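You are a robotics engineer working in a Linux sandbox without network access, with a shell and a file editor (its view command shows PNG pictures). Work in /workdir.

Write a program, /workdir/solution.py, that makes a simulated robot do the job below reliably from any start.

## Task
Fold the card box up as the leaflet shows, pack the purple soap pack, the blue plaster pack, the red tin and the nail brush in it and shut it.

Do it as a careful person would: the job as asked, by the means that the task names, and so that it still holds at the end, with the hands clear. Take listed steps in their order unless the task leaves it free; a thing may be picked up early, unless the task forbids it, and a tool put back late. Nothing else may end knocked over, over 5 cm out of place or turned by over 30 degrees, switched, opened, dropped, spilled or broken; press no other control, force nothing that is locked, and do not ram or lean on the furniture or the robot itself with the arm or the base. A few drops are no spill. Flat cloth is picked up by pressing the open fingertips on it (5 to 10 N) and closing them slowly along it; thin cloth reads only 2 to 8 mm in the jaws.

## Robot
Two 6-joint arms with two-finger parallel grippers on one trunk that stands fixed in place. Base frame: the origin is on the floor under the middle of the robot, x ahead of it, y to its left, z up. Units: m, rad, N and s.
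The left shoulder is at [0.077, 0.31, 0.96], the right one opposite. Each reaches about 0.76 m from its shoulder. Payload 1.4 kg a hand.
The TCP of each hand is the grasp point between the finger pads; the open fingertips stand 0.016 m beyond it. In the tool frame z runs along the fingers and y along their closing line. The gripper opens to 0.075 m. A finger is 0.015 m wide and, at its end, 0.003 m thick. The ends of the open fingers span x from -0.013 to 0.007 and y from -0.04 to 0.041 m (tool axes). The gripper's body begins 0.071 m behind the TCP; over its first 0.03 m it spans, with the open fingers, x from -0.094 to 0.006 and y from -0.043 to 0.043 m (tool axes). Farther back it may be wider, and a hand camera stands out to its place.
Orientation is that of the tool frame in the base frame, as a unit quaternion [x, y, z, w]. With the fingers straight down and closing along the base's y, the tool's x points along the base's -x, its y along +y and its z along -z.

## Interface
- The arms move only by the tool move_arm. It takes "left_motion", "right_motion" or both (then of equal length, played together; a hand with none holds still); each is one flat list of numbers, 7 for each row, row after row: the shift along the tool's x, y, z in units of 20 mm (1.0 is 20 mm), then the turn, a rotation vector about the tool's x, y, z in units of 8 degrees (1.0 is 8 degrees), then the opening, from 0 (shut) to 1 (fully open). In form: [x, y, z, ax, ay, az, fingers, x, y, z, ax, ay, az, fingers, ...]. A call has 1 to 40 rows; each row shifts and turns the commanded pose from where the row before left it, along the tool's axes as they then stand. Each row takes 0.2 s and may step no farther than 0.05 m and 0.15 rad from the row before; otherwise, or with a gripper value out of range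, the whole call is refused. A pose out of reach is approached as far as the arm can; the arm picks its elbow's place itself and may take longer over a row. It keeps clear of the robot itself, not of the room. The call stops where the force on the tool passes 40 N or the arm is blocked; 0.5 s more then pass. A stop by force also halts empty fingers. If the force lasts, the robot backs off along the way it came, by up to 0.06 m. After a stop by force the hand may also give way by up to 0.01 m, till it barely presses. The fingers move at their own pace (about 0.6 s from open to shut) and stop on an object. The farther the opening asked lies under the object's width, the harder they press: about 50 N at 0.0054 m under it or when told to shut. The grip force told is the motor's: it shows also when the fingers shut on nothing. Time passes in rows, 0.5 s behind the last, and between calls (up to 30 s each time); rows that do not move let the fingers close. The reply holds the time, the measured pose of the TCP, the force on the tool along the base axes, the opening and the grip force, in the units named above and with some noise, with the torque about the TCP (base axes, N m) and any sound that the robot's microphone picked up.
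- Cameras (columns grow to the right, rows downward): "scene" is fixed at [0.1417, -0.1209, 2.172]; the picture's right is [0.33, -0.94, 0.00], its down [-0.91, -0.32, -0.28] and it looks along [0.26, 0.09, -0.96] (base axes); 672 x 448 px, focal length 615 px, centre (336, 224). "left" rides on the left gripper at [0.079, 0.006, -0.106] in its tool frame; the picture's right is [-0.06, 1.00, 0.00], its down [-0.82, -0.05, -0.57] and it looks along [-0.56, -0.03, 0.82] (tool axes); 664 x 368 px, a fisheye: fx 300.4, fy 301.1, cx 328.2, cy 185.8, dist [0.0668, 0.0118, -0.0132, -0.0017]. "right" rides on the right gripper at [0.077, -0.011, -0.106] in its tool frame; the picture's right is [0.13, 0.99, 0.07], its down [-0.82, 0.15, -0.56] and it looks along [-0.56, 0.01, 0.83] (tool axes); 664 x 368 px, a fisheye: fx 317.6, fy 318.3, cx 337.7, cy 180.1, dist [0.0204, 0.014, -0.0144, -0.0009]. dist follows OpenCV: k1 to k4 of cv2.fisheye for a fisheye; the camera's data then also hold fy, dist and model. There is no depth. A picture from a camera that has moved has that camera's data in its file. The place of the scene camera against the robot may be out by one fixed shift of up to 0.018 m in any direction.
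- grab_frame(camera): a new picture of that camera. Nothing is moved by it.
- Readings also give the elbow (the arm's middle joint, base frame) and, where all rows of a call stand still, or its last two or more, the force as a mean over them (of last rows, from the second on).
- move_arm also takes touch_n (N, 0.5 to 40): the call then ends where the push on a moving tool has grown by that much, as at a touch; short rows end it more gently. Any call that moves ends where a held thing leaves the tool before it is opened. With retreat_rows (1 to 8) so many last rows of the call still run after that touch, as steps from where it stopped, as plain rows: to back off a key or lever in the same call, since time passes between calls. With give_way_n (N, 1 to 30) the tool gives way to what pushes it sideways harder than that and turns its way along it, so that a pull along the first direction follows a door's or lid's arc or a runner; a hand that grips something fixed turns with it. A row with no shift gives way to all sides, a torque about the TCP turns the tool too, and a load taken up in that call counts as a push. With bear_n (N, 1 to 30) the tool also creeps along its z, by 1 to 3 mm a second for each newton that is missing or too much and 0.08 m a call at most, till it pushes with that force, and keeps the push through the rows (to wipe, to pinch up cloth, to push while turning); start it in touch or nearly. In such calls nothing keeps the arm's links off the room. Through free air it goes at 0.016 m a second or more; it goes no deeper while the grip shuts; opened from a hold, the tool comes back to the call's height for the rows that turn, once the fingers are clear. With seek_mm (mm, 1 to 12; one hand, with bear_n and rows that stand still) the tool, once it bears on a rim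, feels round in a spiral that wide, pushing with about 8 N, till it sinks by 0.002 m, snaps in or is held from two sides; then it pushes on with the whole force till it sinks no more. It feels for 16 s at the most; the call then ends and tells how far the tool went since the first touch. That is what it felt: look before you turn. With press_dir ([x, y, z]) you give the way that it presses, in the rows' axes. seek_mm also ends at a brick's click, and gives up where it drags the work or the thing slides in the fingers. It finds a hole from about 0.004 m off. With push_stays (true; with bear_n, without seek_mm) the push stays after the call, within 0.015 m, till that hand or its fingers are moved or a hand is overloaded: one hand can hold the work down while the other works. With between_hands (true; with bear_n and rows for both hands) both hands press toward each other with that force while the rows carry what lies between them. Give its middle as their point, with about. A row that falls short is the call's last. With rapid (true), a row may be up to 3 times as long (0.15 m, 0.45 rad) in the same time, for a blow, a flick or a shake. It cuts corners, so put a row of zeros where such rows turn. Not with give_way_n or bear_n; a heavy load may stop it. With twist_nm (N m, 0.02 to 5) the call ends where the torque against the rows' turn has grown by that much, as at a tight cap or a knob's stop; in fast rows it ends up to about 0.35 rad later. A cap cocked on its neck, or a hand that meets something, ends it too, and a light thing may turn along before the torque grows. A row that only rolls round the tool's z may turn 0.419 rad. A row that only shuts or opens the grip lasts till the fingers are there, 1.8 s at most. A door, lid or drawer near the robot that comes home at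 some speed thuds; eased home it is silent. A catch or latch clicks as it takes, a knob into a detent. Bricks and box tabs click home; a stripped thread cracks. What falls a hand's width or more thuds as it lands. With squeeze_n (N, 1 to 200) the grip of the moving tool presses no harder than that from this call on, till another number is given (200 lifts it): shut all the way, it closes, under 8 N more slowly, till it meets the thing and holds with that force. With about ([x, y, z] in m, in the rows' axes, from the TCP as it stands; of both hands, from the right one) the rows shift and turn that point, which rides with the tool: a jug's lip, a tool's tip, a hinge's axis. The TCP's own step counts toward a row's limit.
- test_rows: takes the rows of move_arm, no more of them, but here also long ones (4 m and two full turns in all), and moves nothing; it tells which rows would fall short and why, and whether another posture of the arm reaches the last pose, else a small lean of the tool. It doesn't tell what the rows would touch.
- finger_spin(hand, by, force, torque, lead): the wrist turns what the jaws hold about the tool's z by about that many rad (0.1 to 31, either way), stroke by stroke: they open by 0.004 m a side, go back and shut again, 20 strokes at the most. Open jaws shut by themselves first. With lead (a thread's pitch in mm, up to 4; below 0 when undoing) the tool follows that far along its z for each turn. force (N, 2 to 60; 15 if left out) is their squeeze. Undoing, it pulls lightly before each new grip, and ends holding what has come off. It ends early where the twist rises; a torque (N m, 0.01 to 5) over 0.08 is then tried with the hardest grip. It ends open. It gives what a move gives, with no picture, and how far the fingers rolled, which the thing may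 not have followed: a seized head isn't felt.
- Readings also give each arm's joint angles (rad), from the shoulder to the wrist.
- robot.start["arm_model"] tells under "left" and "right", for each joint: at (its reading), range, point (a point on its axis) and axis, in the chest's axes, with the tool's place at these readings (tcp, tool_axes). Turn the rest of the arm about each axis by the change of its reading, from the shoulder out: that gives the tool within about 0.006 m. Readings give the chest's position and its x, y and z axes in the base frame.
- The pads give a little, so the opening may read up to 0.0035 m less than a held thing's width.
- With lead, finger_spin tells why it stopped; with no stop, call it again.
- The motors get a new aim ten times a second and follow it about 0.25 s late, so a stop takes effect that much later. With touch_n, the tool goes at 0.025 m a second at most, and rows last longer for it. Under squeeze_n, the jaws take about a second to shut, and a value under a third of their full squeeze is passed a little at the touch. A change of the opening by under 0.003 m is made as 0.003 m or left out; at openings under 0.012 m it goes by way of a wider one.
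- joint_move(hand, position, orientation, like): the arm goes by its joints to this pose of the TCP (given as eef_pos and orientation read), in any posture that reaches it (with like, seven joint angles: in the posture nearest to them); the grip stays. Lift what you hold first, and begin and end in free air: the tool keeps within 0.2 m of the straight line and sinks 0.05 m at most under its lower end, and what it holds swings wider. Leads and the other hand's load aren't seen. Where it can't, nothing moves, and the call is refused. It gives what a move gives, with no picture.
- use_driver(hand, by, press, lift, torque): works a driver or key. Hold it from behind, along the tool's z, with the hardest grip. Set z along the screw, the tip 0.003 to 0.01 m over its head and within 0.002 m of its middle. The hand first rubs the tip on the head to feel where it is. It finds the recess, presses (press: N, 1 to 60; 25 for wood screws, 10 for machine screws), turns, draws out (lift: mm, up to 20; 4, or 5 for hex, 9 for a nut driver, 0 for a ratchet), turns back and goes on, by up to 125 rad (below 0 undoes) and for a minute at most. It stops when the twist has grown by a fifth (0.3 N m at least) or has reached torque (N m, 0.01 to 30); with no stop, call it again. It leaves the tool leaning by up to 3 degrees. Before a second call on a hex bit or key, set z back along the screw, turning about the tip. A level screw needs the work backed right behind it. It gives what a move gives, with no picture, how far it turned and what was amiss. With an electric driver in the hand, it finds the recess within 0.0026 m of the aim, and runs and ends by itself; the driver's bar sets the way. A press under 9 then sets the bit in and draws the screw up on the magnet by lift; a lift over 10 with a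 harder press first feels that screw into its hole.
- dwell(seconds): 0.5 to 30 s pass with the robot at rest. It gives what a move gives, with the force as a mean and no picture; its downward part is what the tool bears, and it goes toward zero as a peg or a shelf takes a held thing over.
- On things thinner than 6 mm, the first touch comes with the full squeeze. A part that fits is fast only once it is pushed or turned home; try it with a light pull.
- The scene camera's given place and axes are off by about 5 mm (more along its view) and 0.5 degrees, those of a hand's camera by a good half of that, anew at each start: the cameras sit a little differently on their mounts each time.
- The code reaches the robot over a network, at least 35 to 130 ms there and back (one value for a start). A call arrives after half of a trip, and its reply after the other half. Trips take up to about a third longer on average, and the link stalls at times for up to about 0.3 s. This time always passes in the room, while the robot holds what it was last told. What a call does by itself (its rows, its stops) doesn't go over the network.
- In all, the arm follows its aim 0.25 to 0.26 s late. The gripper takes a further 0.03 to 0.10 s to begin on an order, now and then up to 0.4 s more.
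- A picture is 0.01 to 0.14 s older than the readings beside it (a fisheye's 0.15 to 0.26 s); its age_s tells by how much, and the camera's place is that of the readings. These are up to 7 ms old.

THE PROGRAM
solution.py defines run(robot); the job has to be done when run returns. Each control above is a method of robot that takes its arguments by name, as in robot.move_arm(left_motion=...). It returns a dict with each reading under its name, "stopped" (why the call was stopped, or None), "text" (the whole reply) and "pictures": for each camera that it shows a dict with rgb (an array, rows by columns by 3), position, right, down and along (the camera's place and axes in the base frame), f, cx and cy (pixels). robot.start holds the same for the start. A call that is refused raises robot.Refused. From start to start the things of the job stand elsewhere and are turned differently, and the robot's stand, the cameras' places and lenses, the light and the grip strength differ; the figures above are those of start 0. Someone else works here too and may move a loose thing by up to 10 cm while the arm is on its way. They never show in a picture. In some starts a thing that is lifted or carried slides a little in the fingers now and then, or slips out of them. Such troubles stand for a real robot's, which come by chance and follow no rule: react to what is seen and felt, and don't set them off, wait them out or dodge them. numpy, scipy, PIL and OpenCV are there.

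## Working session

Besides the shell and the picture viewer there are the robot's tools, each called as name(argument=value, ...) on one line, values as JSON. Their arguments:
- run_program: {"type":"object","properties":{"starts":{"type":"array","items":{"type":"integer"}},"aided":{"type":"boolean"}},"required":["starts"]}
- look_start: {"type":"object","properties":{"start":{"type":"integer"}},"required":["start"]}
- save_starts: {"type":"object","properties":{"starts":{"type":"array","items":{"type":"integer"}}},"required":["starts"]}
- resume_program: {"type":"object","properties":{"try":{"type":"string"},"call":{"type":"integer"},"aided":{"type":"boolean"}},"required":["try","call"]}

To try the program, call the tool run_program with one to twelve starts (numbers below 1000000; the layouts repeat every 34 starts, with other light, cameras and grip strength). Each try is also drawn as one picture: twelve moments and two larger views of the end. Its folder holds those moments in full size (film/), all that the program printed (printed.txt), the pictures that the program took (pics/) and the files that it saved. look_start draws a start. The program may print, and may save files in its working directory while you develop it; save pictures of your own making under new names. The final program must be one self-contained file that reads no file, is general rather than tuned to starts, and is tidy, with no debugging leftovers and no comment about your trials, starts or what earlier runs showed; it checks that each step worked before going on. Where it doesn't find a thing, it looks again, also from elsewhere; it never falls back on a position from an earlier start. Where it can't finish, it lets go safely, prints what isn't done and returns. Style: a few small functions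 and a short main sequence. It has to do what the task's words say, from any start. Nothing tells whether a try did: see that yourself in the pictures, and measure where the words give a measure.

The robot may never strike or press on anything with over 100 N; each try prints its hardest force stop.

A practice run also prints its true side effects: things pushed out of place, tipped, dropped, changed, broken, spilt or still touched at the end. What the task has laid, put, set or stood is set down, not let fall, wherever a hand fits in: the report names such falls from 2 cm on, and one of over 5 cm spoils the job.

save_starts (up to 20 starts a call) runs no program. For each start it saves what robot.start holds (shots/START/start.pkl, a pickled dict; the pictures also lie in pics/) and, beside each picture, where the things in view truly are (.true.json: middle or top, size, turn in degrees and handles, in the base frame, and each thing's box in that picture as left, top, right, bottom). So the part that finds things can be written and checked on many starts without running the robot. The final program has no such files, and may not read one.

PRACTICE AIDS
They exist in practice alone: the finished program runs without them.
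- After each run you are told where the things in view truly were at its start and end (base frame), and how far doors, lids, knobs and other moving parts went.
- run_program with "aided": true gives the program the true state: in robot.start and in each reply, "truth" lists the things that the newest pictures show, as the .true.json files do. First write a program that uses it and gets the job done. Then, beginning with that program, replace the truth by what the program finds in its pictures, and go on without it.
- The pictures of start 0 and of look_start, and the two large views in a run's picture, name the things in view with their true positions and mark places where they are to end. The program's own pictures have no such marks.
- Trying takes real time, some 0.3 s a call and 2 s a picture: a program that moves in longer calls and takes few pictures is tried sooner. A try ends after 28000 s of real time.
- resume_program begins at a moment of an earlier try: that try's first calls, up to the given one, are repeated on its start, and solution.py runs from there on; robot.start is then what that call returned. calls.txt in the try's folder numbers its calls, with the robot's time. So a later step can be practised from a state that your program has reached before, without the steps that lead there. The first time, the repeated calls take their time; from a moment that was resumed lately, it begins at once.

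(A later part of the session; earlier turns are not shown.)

View /workdir/v/m.png

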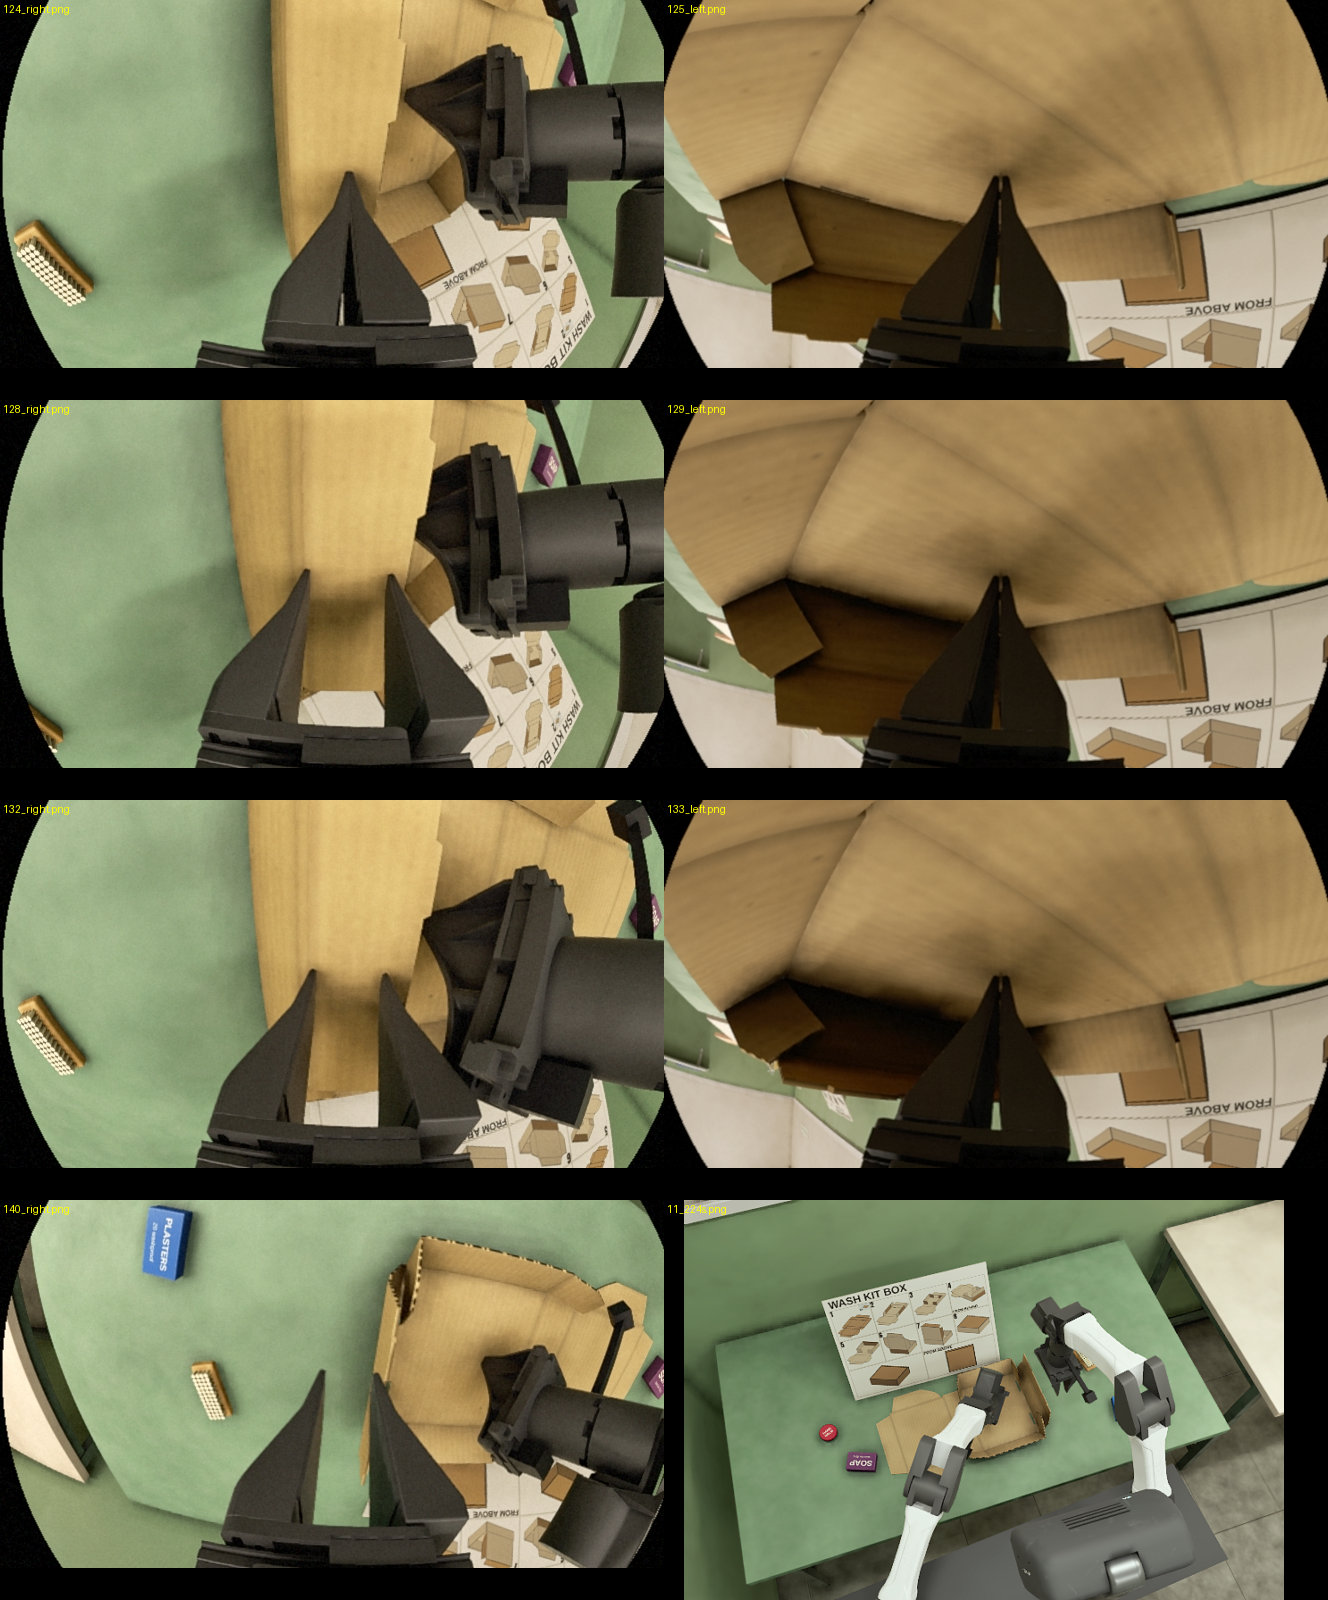

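```bash
cd /workdir; ls; ls dev dev/src
```

```text
dev
pics
runs
shots
solution.py
start0
v
dev:
b.sh
base0.py
cal0.py
cal1.py
cal16.py
cal2.py
cam0.py
dry.py
e1.py
e10.py
e11.py
e12.py
e13.py
e2.py
e3.py
e4.py
e5.py
e6.py
e7.py
e8.py
e9.py
fit0.py
geo.py
geo2.py
kin.py
kin0.py
kp.py
lay.py
mont.py
p.sh
prim.py
proto.py
reach1.py
src
v.sh

dev/src:
10_kin.py
```

```bash
cd /workdir/dev; cat src/10_kin.py; cat proto.py; cat prim.py; cat b.sh; cat cal16.py
```

```text
import cv2
import numpy as np
from scipy.ndimage import gaussian_filter1d, map_coordinates
from scipy.optimize import least_squares
from scipy.spatial.transform import Rotation

# ---------------------------------------------------------------- poses (mm, degrees)

X, Y, Z = np.eye(3)
DOWN = np.diag([-1.0, 1.0, -1.0])


def unit(v):
    v = np.asarray(v, float)
    return v / (np.linalg.norm(v, axis=-1, keepdims=True) + 1e-12)


def turn(degrees):
    """Rotation matrix of a rotation vector given in degrees."""
    return cv2.Rodrigues(np.radians(np.asarray(degrees, float)))[0]


def turn_of(matrix):
    return Rotation.from_matrix(matrix[:3, :3]).as_rotvec(degrees=True)


def pose(position=(0, 0, 0), axes=np.eye(3)):
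    out = np.eye(4)
    out[:3, :3], out[:3, 3] = axes, position
    return out


def nudge(six):
    return pose(six[:3], turn(six[3:]))


def inverse(frame):
    return pose(-frame[:3, 3] @ frame[:3, :3], frame[:3, :3].T)


def carry(frame, points):
    return np.asarray(points, float) @ frame[:3, :3].T + frame[:3, 3]


def blend(a, b, share):
    twist = turn_of(a[:3, :3].T @ b[:3, :3])
    return pose(a[:3, 3] + share * (b[:3, 3] - a[:3, 3]), a[:3, :3] @ turn(share * twist))


# ---------------------------------------------------------------- arm geometry

SIDE = {"left": 1, "right": -1}
LINKS = [((0, 0, 0), Z), ((20, 0, 0), Y), ((0, 0, 264), Y), ((245, 0, 60), Y), ((0, 0, -74), X), ((0, 0, 0), Z)]
LOW = np.array([-148.0, -88, -88, -178, -88, -118])
HIGH = np.array([148.0, 118, 85, -2, 88, 118])
TIP = pose((0, 0, 16))  # the fingertips' frame in the tool frame
FLANGE = pose((-44, 0, -166.3), DOWN) @ TIP
JAW = 75.0


def joints_of(reply, side):
    q, s = np.degrees(reply[side + "_joint angles"]), SIDE[side]
    return np.array([-s * q[0], q[1], q[3] - 90, q[4] - 90, s * (q[5] - 90), s * q[6]])


def tip_of(reply, side):
    axes = Rotation.from_quat(reply[side + "_orientation"]).as_matrix()
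    return pose(1000 * np.array(reply[side + "_eef_pos"]), axes) @ TIP


def shoulder(side):
    return np.array([60.0, 300 * SIDE[side], 960])


def link_frames(side, joints):
    """The frames of the six joints and, last, of the fingertips."""
    frame, out = pose(shoulder(side)), []
    for (offset, axis), angle in zip(LINKS, joints):
        frame = frame @ pose(offset, turn(axis * angle))
        out.append(frame)
    return out + [frame @ FLANGE]


def solve_joints(side, tip):
    """Joint angles for a fingertip pose and their margin to the limits (negative: out of reach)."""
    flange = tip @ inverse(FLANGE)
    wrist = flange[:3, 3] - shoulder(side)
    yaw = np.arctan2(wrist[1], wrist[0])
    m = turn(-Z * np.degrees(yaw)) @ flange[:3, :3]
    pitch = np.arctan2(m[0, 2], m[2, 2])
    out, up = np.hypot(*wrist[:2]) - 20 + 74 * np.sin(pitch), wrist[2] + 74 * np.cos(pitch)
    span, upper, fore = np.hypot(out, up), 264, np.hypot(245, 60)
    bend = np.arccos(np.clip((span**2 - upper**2 - fore**2) / (2 * upper * fore), -1, 1))
    lift = np.arctan2(out, up) - np.arctan2(fore * np.sin(bend), upper + fore * np.cos(bend))
    elbow = bend - np.arctan2(245, 60)
    sway, roll = -np.arcsin(np.clip(m[1, 2], -1, 1)), np.arctan2(m[1, 0], m[1, 1])
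    joints = np.degrees([yaw, lift, elbow, pitch - lift - elbow, sway, roll])
    return joints, min((joints - LOW).min(), (HIGH - joints).min(), upper + fore - span)
import pickle
class Tap:
    """logs every call"""
    def __init__(s,robot): s._r=robot;s.start=robot.start;s.Refused=robot.Refused;s.log=[dict(name='start',kw={},r=s._strip(robot.start))];s.truth={};s._t(robot.start)
    def _strip(s,r): return {k:({c:{a:b for a,b in p.items() if a!='rgb'} for c,p in v.items()} if k=='pictures' else v) for k,v in r.items()}
    def _t(s,r):
        s.fresh=r.get('truth',[])
        for t in r.get('truth',[]): s.truth[t['name'].replace('card box ','')]=t
    def __getattr__(s,n):
        def f(**kw):
            r=getattr(s._r,n)(**kw);s.log.append(dict(name=n,kw=kw,r=s._strip(r)));s._t(r);return r
        return f
np.set_printoptions(suppress=True,precision=1,linewidth=220)
def run(robot):
    global TAP
    TAP=Tap(robot)
    try: main(TAP)
    except Exception:
        import traceback;print('\n'.join(l[:110] for l in traceback.format_exc().split('\n') if 'File' in l or 'Error' in l or 'Refused' in l)[-600:])
    finally:
        pickle.dump(TAP.log,open('log.pkl','wb'));print(' '*3000)
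def box_true():
    t=TAP.truth['card box'];now={x['name'].replace('card box ',''):x for x in TAP.fresh}
    P={'left side':(-96.6,0),'right side':(96.6,0),'front wall':(0,-81.6),'back wall':(0,81.6)}
    a=np.array([(0,0)]+[P[k] for k in P if k in now]);c=1000*np.array([t['centre']]+[now[k]['pivot'] for k in P if k in now])
    x=least_squares(lambda x:np.r_[(carry(pose((x[0],x[1],0),turn(Z*x[2])),np.c_[a,0*a[:,0]])-c)[:,:2].ravel(),x[2]-t['yaw']],[*c[0,:2],t['yaw']]).x
    return pose((x[0],x[1],BOXZ),turn(Z*x[2]))
BOXZ=742.5
FOCUS=None
def focus(*a):
    global FOCUS;FOCUS=a or None
def state():
    t=TAP.truth['card box']
    return f"#{len(TAP.log)-1} box {1000*t['centre'][0]:.0f},{1000*t['centre'][1]:.0f},{1000*t['centre'][2]:.0f} {t['yaw']:.0f} t{t['tilt']} "+' '.join(f"{''.join(w[0] for w in n.split())}={v['now']:.0f}" for n,v in TAP.truth.items() if abs(v.get('now',0))>1.5 and (FOCUS is None or ''.join(w[0] for w in n.split()) in FOCUS))
def drag_of(side,j):
    F=link_frames(side,j);r=lambda k:np.hypot(*(F[k][:2,3]-shoulder(side)[:2]))-20
    tau=(1.47*r(2)/2+.98*(r(2)+r(3))/2+.87*r(4)+.7*(r(4)+r(6))/2)*9.8e-3
    return np.array([.22,.2+.11*abs(tau),.85,.7,.7,.55])*.9
KP=np.radians([80,80,80,10,10,10])
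def I(v): return ','.join(str(int(round(x))) for x in v)
class Arm:
    def __init__(s,side,r,off):
        s.side=side;s.off=np.array(off[:6],float);s.base=pose(off[6:9]);s.tool=nudge(np.array(off[9:15]));s.read=joints_of(r,side);s.aim=tip_of(r,side);s.lead=np.zeros(6);s.goal=s.read.copy();s.jaw=r[side+'_width']*1000;s.target=s.tip();s.force=np.zeros(3);s.at=np.zeros(3)
    def tip(s,j=None): return s.base@link_frames(s.side,(s.read if j is None else j)+s.off)[-1]@s.tool
    def solve(s,T):
        j,m=solve_joints(s.side,inverse(s.base)@T@inverse(s.tool));return j-s.off,m
    def aim_for(s,T,force=None):
        if force is not None: s.force=force
        j,m=s.solve(T)
        if m<-1.9: raise RuntimeError(f'reach {s.side} {T[:3,3]} {j} {m}')
        d=drag_of(s.side,j);s.lead=np.clip(s.lead+10*(j-s.goal),np.minimum(-d,s.lead),np.maximum(d,s.lead));s.goal=j;s.target=T
        return link_frames(s.side,np.clip(j+s.lead+s.jac(j)@s.force/KP,LOW-1.5,HIGH+1.5))[-1]
    def jac(s,j):
        F=link_frames(s.side,j);p=carry(F[-1],s.at)
        return np.array([np.cross(f[:3,:3]@l[1],p-f[:3,3]) for f,l in zip(F,LINKS)])/1000
    def push(s):
        w=1/(drag_of(s.side,s.read)*KP);t=(solve_joints(s.side,s.aim)[0]-s.read-s.lead)*KP
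        return np.linalg.lstsq(s.jac(s.read)*w[:,None],t*w,rcond=None)[0]
class Bot:
    def __init__(s,robot,cal):
        s.robot=robot;s.arm={h:Arm(h,robot.start,cal[h]) for h in SIDE};s.last=robot.start
    def sync(s,*hs):
        for h in hs or SIDE:
            a=s.arm[h];T=tip_of(s.last,h);T=pose(2*Z)@T;C=T@inverse(TIP)
            s.note(s.robot.joint_move(hand=h,position=list(C[:3,3]/1e3),orientation=list(Rotation.from_matrix(C[:3,:3]).as_quat()),like=list(s.last[h+'_joint angles'])))
            a.aim=T;a.lead*=0;a.force=np.zeros(3);a.goal=a.read.copy();a.target=a.tip()
    def go(s,**to):
        js={h:(s.arm[h].goal,s.arm[h].solve(T[0] if isinstance(T,tuple) else T)[0]) for h,T in to.items()}
        n=int(max(abs(b-a).max() for a,b in js.values())/5)+1
        s.move(speed=45,**{h:[(s.arm[h].tip(a+(b-a)*(k+1)/n),to[h][1] if isinstance(to[h],tuple) else s.arm[h].jaw) for k in range(n)] for h,(a,b) in js.items()})
    def note(s,r):
        s.last=r
        for h in SIDE: s.arm[h].read=joints_of(r,h)
        if r['stopped']:
            print('!! stopped',r['stopped'])
            for h,a in s.arm.items(): a.aim=tip_of(r,h);a.lead*=0;a.force=np.zeros(3);a.goal=a.read.copy();a.target=a.tip()
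        for l in r['text'].split('\n'):
            if not l.startswith(('left_','right_','chest','time_s','stops so far','stopped','left joints allow','right joints allow')): print('   >>',l)
        return r
    def send(s,aims,jaws,**kw):
        rows={h:[] for h in aims}
        for k in range(len(next(iter(aims.values())))):
            st={h:TIP@inverse(s.arm[h].aim)@aims[h][k]@inverse(TIP) for h in aims}
            n=int(max(max(np.linalg.norm(d[:3,3])/45,np.linalg.norm(turn_of(d))/8) for d in st.values()))+1
            for h in aims:
                for i in range(n):
                    d=inverse(blend(np.eye(4),st[h],i/n))@blend(np.eye(4),st[h],(i+1)/n)
                    rows[h].append([*d[:3,3]/20,*turn_of(d)/8,np.clip(jaws[h][k]/JAW,0,1)])
                s.arm[h].aim=aims[h][k];s.arm[h].jaw=jaws[h][k]
        for k in range(0,len(rows[h]),40):
            m={h+'_motion':[float(v) for v in np.ravel(rows[h][k:k+40])] for h in rows}
            r=s.note(s.robot.move_arm(**m,**kw))
            if 'out of reach' in r['text']: raise RuntimeError('short')
        return r
    def move(s,speed=25,kw={},**ways):
        """ways: side -> list of pose or (pose, jaw)"""
        ways={h:(w if isinstance(w,list) else [w]) for h,w in ways.items()}
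        aims={h:[] for h in ways};jaws={h:[] for h in ways};jw={h:s.arm[h].jaw for h in ways}
        for k in range(max(map(len,ways.values()))):
            seg={};fo={}
            for h,w in ways.items():
                e=w[min(k,len(w)-1)];e=e if isinstance(e,tuple) else (e,jw[h]);T,g=e[:2];fo[h]=(s.arm[h].force,np.array(e[2] if len(e)>2 else (0,0,0),float));seg[h]=(s.arm[h].target,T,jw[h],g);jw[h]=g
            n=int(max(max(np.linalg.norm((b-a)[:3,3])/speed,np.linalg.norm(turn_of(inverse(a)@b))/min(6,speed),abs(g1-g0)/speed) for a,b,g0,g1 in seg.values()))+1
            for h,(a,b,g0,g1) in seg.items():
                for i in range(1,n+1): aims[h].append(s.arm[h].aim_for(blend(a,b,i/n),fo[h][0]+(fo[h][1]-fo[h][0])*i/n));jaws[h].append(g0+(g1-g0)*i/n)
        for h in ways: aims[h].append(aims[h][-1]);jaws[h].append(jaws[h][-1])
        return s.send(aims,jaws,**kw)
    def settle(s,h,tol=1.0):
        a=s.arm[h]
        for i in range(4):
            err=np.linalg.norm((a.tip()-a.target)[:3,3])
            if err<tol: break
            e=a.goal-a.read;d=drag_of(h,a.goal)
            a.lead=np.where(abs(e)<.08,a.lead,np.where(np.sign(e)*a.lead>.5*d,a.lead+e,np.sign(e)*.75*d));a.lead=np.clip(a.lead,-2*d,2*d)
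            s.send({h:[a.aim_for(a.target)]*2},{h:[a.jaw]*2})
    def show(s,tag,*hs):
        B=s.B
        print(tag,state(),*[f"| {h[0]} {I(carry(inverse(B)@a.tip(),a.at))} e{I(B[:3,:3].T@(carry(a.tip(),a.at)-carry(a.target,a.at)))} F{I(a.push()@B[:3,:3])} w{1000*s.last[h+'_width']:.1f} g{s.last[h+'_grasp_force']:.0f}" for h,a in s.arm.items() if h in hs])
    def shot(s,*cams):
        return [s.robot.grab_frame(camera=c)['pictures'][c] for c in cams]
for h in CAL: CAL[h][9:]=[0]*6
CAL['left'][8]+=4.5;CAL['right'][8]+=2
def angle(name): return TAP.truth.get(name,{'now':0})['now']
def sind(a): return np.sin(np.radians(a))
def cosd(a): return np.cos(np.radians(a))
def jawpose(B,hinge,out,heading):
    A=lambda phi:turn(np.cross(out,Z)*phi)@turn(Z*heading)@DOWN;f=-np.sign(A(0)[:,1]@out)
    return f,lambda d,w,phi,z=0:B@pose(np.array(hinge,float)-d*out+Z*(1.5+z),A(phi))@pose((0,-f*w/2,0))
def bend(b,h,hinge,out,length,heading,name,phi,lean=3,N=13):
    focus(''.join(w[0] for w in name.split()))
    b.B=B=box_true();f,P=jawpose(B,hinge,out,heading);a=b.arm[h];t0=max(angle(name),0)
    lean=3
    on=max(5,length-20/max(sind(t0+lean),.01));span=(length-on)*cosd(t0+lean)+3*sind(t0);o=(length-on)*sind(t0+lean)
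    Q=lambda r,t,w,p,z=0:P(-r*cosd(t)+1.5*sind(t),w,p,r*sind(t)+z)
    phi=max(p for p in range(0,phi+1) if a.solve(Q(length-o if t0>=9 else on,90+p if t0>=9 else p,3 if t0>=9 else span,p))[1]>1)
    w=span+(5 if t0<6 else 10);a.at=np.array([0,f*w*(.1 if t0<6 else .5),0])
    b.move(kw=dict(squeeze_n=200),**{h:[(Q(on,t0,w,0,25+o),w),Q(on,t0,w,-lean,9+o)]});b.settle(h,1.5)
    if t0<9:
        b.move(speed=5,**{h:[Q(on,t0,w,-lean),(Q(on,t0,w,-lean),w,-N*Z)]})
        a.jaw=0;b.move(kw=dict(squeeze_n=12),**{h:[(Q(on,t0,span,-lean),0,-N*Z)]*2});b.show(f'{name} pinch',h)
        w=1000*b.last[h+'_width'];a.at=np.array([0,f*w/2,0]);on=length-w/cosd(t0+lean)
        if w>span-6:
            b.move(speed=3,**{h:[(Q(on,t0+lean+p,w,p),0,-N*Z) for p in np.linspace(0,phi,4)]});b.show(' tilt',h)
        a.jaw=w=1000*b.last[h+'_width'];t=.635*(t0+lean+phi)-11.5;p=t-t0-lean
        b.move(speed=6,**{h:[(Q(on,t,w,p),w-3,-6*Z)]})
        b.move(speed=6,kw=dict(squeeze_n=200),**{h:[(Q(on,t,w,p,2),w+8),(Q(on,t,w,0,55),70)]});b.show(' rel')
    else:
        b.move(speed=5,**{h:[Q(on,t0,w,-lean),(Q(on,t0,w,-lean),w,-7*Z),(Q(on,t0,span,-lean),span-3,-7*Z)]});b.show(f'{name} o{o:.0f}',h)
        for ws in np.array_split(np.linspace(span-3,3,9)[1:],3):
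            way=[];a.at=np.array([0,f*ws[0]/3,0])
            for w in ws:
                de=np.degrees(np.arctan2(o,w+2));way.append((Q(length-o/sind(de),de-lean,w,-lean),w if w>4 else 0,-6*Z))
            b.move(speed=3,**{h:way});b.show(' close',h)
        a.at=np.zeros(3)
        b.move(speed=4,**{h:[(Q(length-o,90+p,3,p),0,-4*Z) for p in np.linspace(0,phi,6)]});b.show(f' twist{phi}',h);print(b.last[h+'_moment'],b.last[h+'_wrist_force'])
        t=.635*(90+phi)-11.5;e=max(t-90,-lean-10)
        b.move(speed=6,**{h:[(Q(length-o,90+p,3,p),0,-3*Z) for p in np.linspace(phi,e,5)]+[(Q(length-o,t,3,e),30),Q(length+25,t,3,0)]});b.show(' rel')
def facing(h,p,cam=None,lean=0):
    """tool down at p, camera toward world direction cam (deg), leaning toward own shoulder"""
    r=unit((p-shoulder(h))*(1,1,0));g=np.degrees(np.arctan2(r[1],r[0]))
    roll=0 if cam is None else np.clip((cam-g)%360-180,-106,106)
    return pose(p,turn(np.cross(r,Z)*lean)@turn(Z*(g+roll))@DOWN)
def least_lean(h,ps,cams):
    return next(l for l in range(0,60,3) if all(solve_joints(h,facing(h,p,c,l))[1]>4 for p,c in zip(ps,cams)))
def hold(b,h,xy,N=12,lean=15):
    b.B=B=box_true();p=carry(B,(*xy,2));l=max(lean,least_lean(h,[p,p+70*Z],[None]*2));b.arm[h].at=np.zeros(3)
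    b.go(**{h:(facing(h,p+75*Z,None,l),2)});b.move(**{h:facing(h,p+12*Z,None,l)})
    b.move(speed=6,**{h:[facing(h,p,None,l),(facing(h,p,None,l),2,-N*Z)]});b.show(f'hold l{l}',h)
def lift(b,h,z=80):
    T=b.arm[h].tip();b.move(speed=12,**{h:[T,pose(z*Z)@T]})
def ear(b,h,sx,sy,end=155):
    sn=('left','right')[sx>0];name=sn+(' front',' back')[sy>0]+' ear';focus(''.join(w[0] for w in name.split()),sn[0]+'s')
    b.B=B=box_true();a=b.arm[h];a.at=np.zeros(3);s=angle(sn+' side');R=B[:3,:3]
    ps=[];cs=[];fs=[]
    for t in (0,0,30,60,90,110,130,end):
        d=np.array([-sx*sind(t),sy*cosd(t),0]);n=np.array([-sx*cosd(t),-sy*sind(t),0])
        ps.append(carry(B,np.array([sx*96.6,sy*78.3,17])+40*d-n*(6 if ps else 30+50*cosd(s))));m=R@(-.3*sx*X-sy*Y)
        cs.append(np.degrees(np.arctan2(m[1],m[0])));fs.append(R@n*(t>0)*(.2+t/300))
    l=least_lean(h,ps+[ps[0]+60*Z],cs+cs[:1]);T=[facing(h,p,c,l) for p,c in zip(ps,cs)]
    b.go(**{h:(pose(65*Z)@T[0],2)});b.move(**{h:T[0]});b.show(f'{name} l{l}',h)
    b.move(speed=10,**{h:[(t,2,f) for t,f in zip(T[1:5],fs[1:5])]});b.show(' 90',h)
    b.move(speed=10,**{h:[(t,2,f) for t,f in zip(T[5:],fs[5:])]});b.show(' end',h)
    b.move(speed=12,**{h:[T[5],pose(60*Z)@T[5]]});b.show(' rel')
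def dirn(t): return np.array([0,-cosd(t),sind(t)])
def roll(b,h):
    b.B=B=box_true();a=b.arm[h];a.at=np.zeros(3);focus('fw','wt','iw','ls','rs','lfe','rfe');R=B[:3,:3]
    f,P=jawpose(B,(0,-81.6,0),-Y,0)
    def tipI(tf,tt,rho): return 51.1*dirn(tf)+6.7*dirn(tf+tt)+rho*dirn(tf+2*tt)+1.5*dirn(tf+2*tt-90)
    Q=lambda p,w,lean:P(p[1],w,-lean,p[2]-1.5)
    s=np.array([0,-122,1.])
    b.go(**{h:(Q(s+70*Z,0,30),0)});b.move(**{h:Q(s+8*Z,0,30)});b.move(speed=6,**{h:[(Q(s,0,30),0,-Z),(Q(s+20*Y,0,30),0,-Z)]});b.show('under',h)
    for tfs in((20,35,50),(65,80,90)):
        b.move(speed=10,**{h:[(Q(tipI(t,8+t*.17,27)+4*dirn(t*1.3-90),0,30),0,R@dirn(t*1.3+100)*1.2) for t in tfs]});b.show(f'tf{tfs[-1]}',h)
    b.shot(h,'left')
    for tt,rho,lean,F in((35,25,35,3),(45,25,30,5),(55,27,20,5),(67,30,6,5),(80,32,0,5),(90,33,0,4)):
        p=tipI(90,tt,rho);w=(p[1]+1.5)/cosd(lean)
        b.move(speed=5,**{h:[(Q(p,w,lean),w if tt<90 else 5,R@(F*Y-4*Z*(tt<75)))]});b.show(f'tt{tt}',h)
        if tt in(45,67): b.shot(h,'left')
    b.move(speed=8,**{h:[(Q(p+5*Y,20,0),22),Q(p+80*Z,20,0)]});b.show('rel')
#!/bin/bash
cd /workdir/dev; cat src/10_kin.py proto.py cal16.py prim.py $1.py > ../solution.py; python3 dry.py ${2:-16}
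CAL= {'left': [0.8, 0.35, 1.09, 0.39, -0.18, 1.23, 5.57, -0.74, 0.24, 0.52, 0.81, 1.21, 0.19, -0.02, -0.02], 'right': [0.64, 0.1, 0.86, -3.48, -2.13, 1.67, -8.97, 2.07, 3.29, -0.87, 0.08, 0.07, 0.2, -0.36, -0.02]}
```

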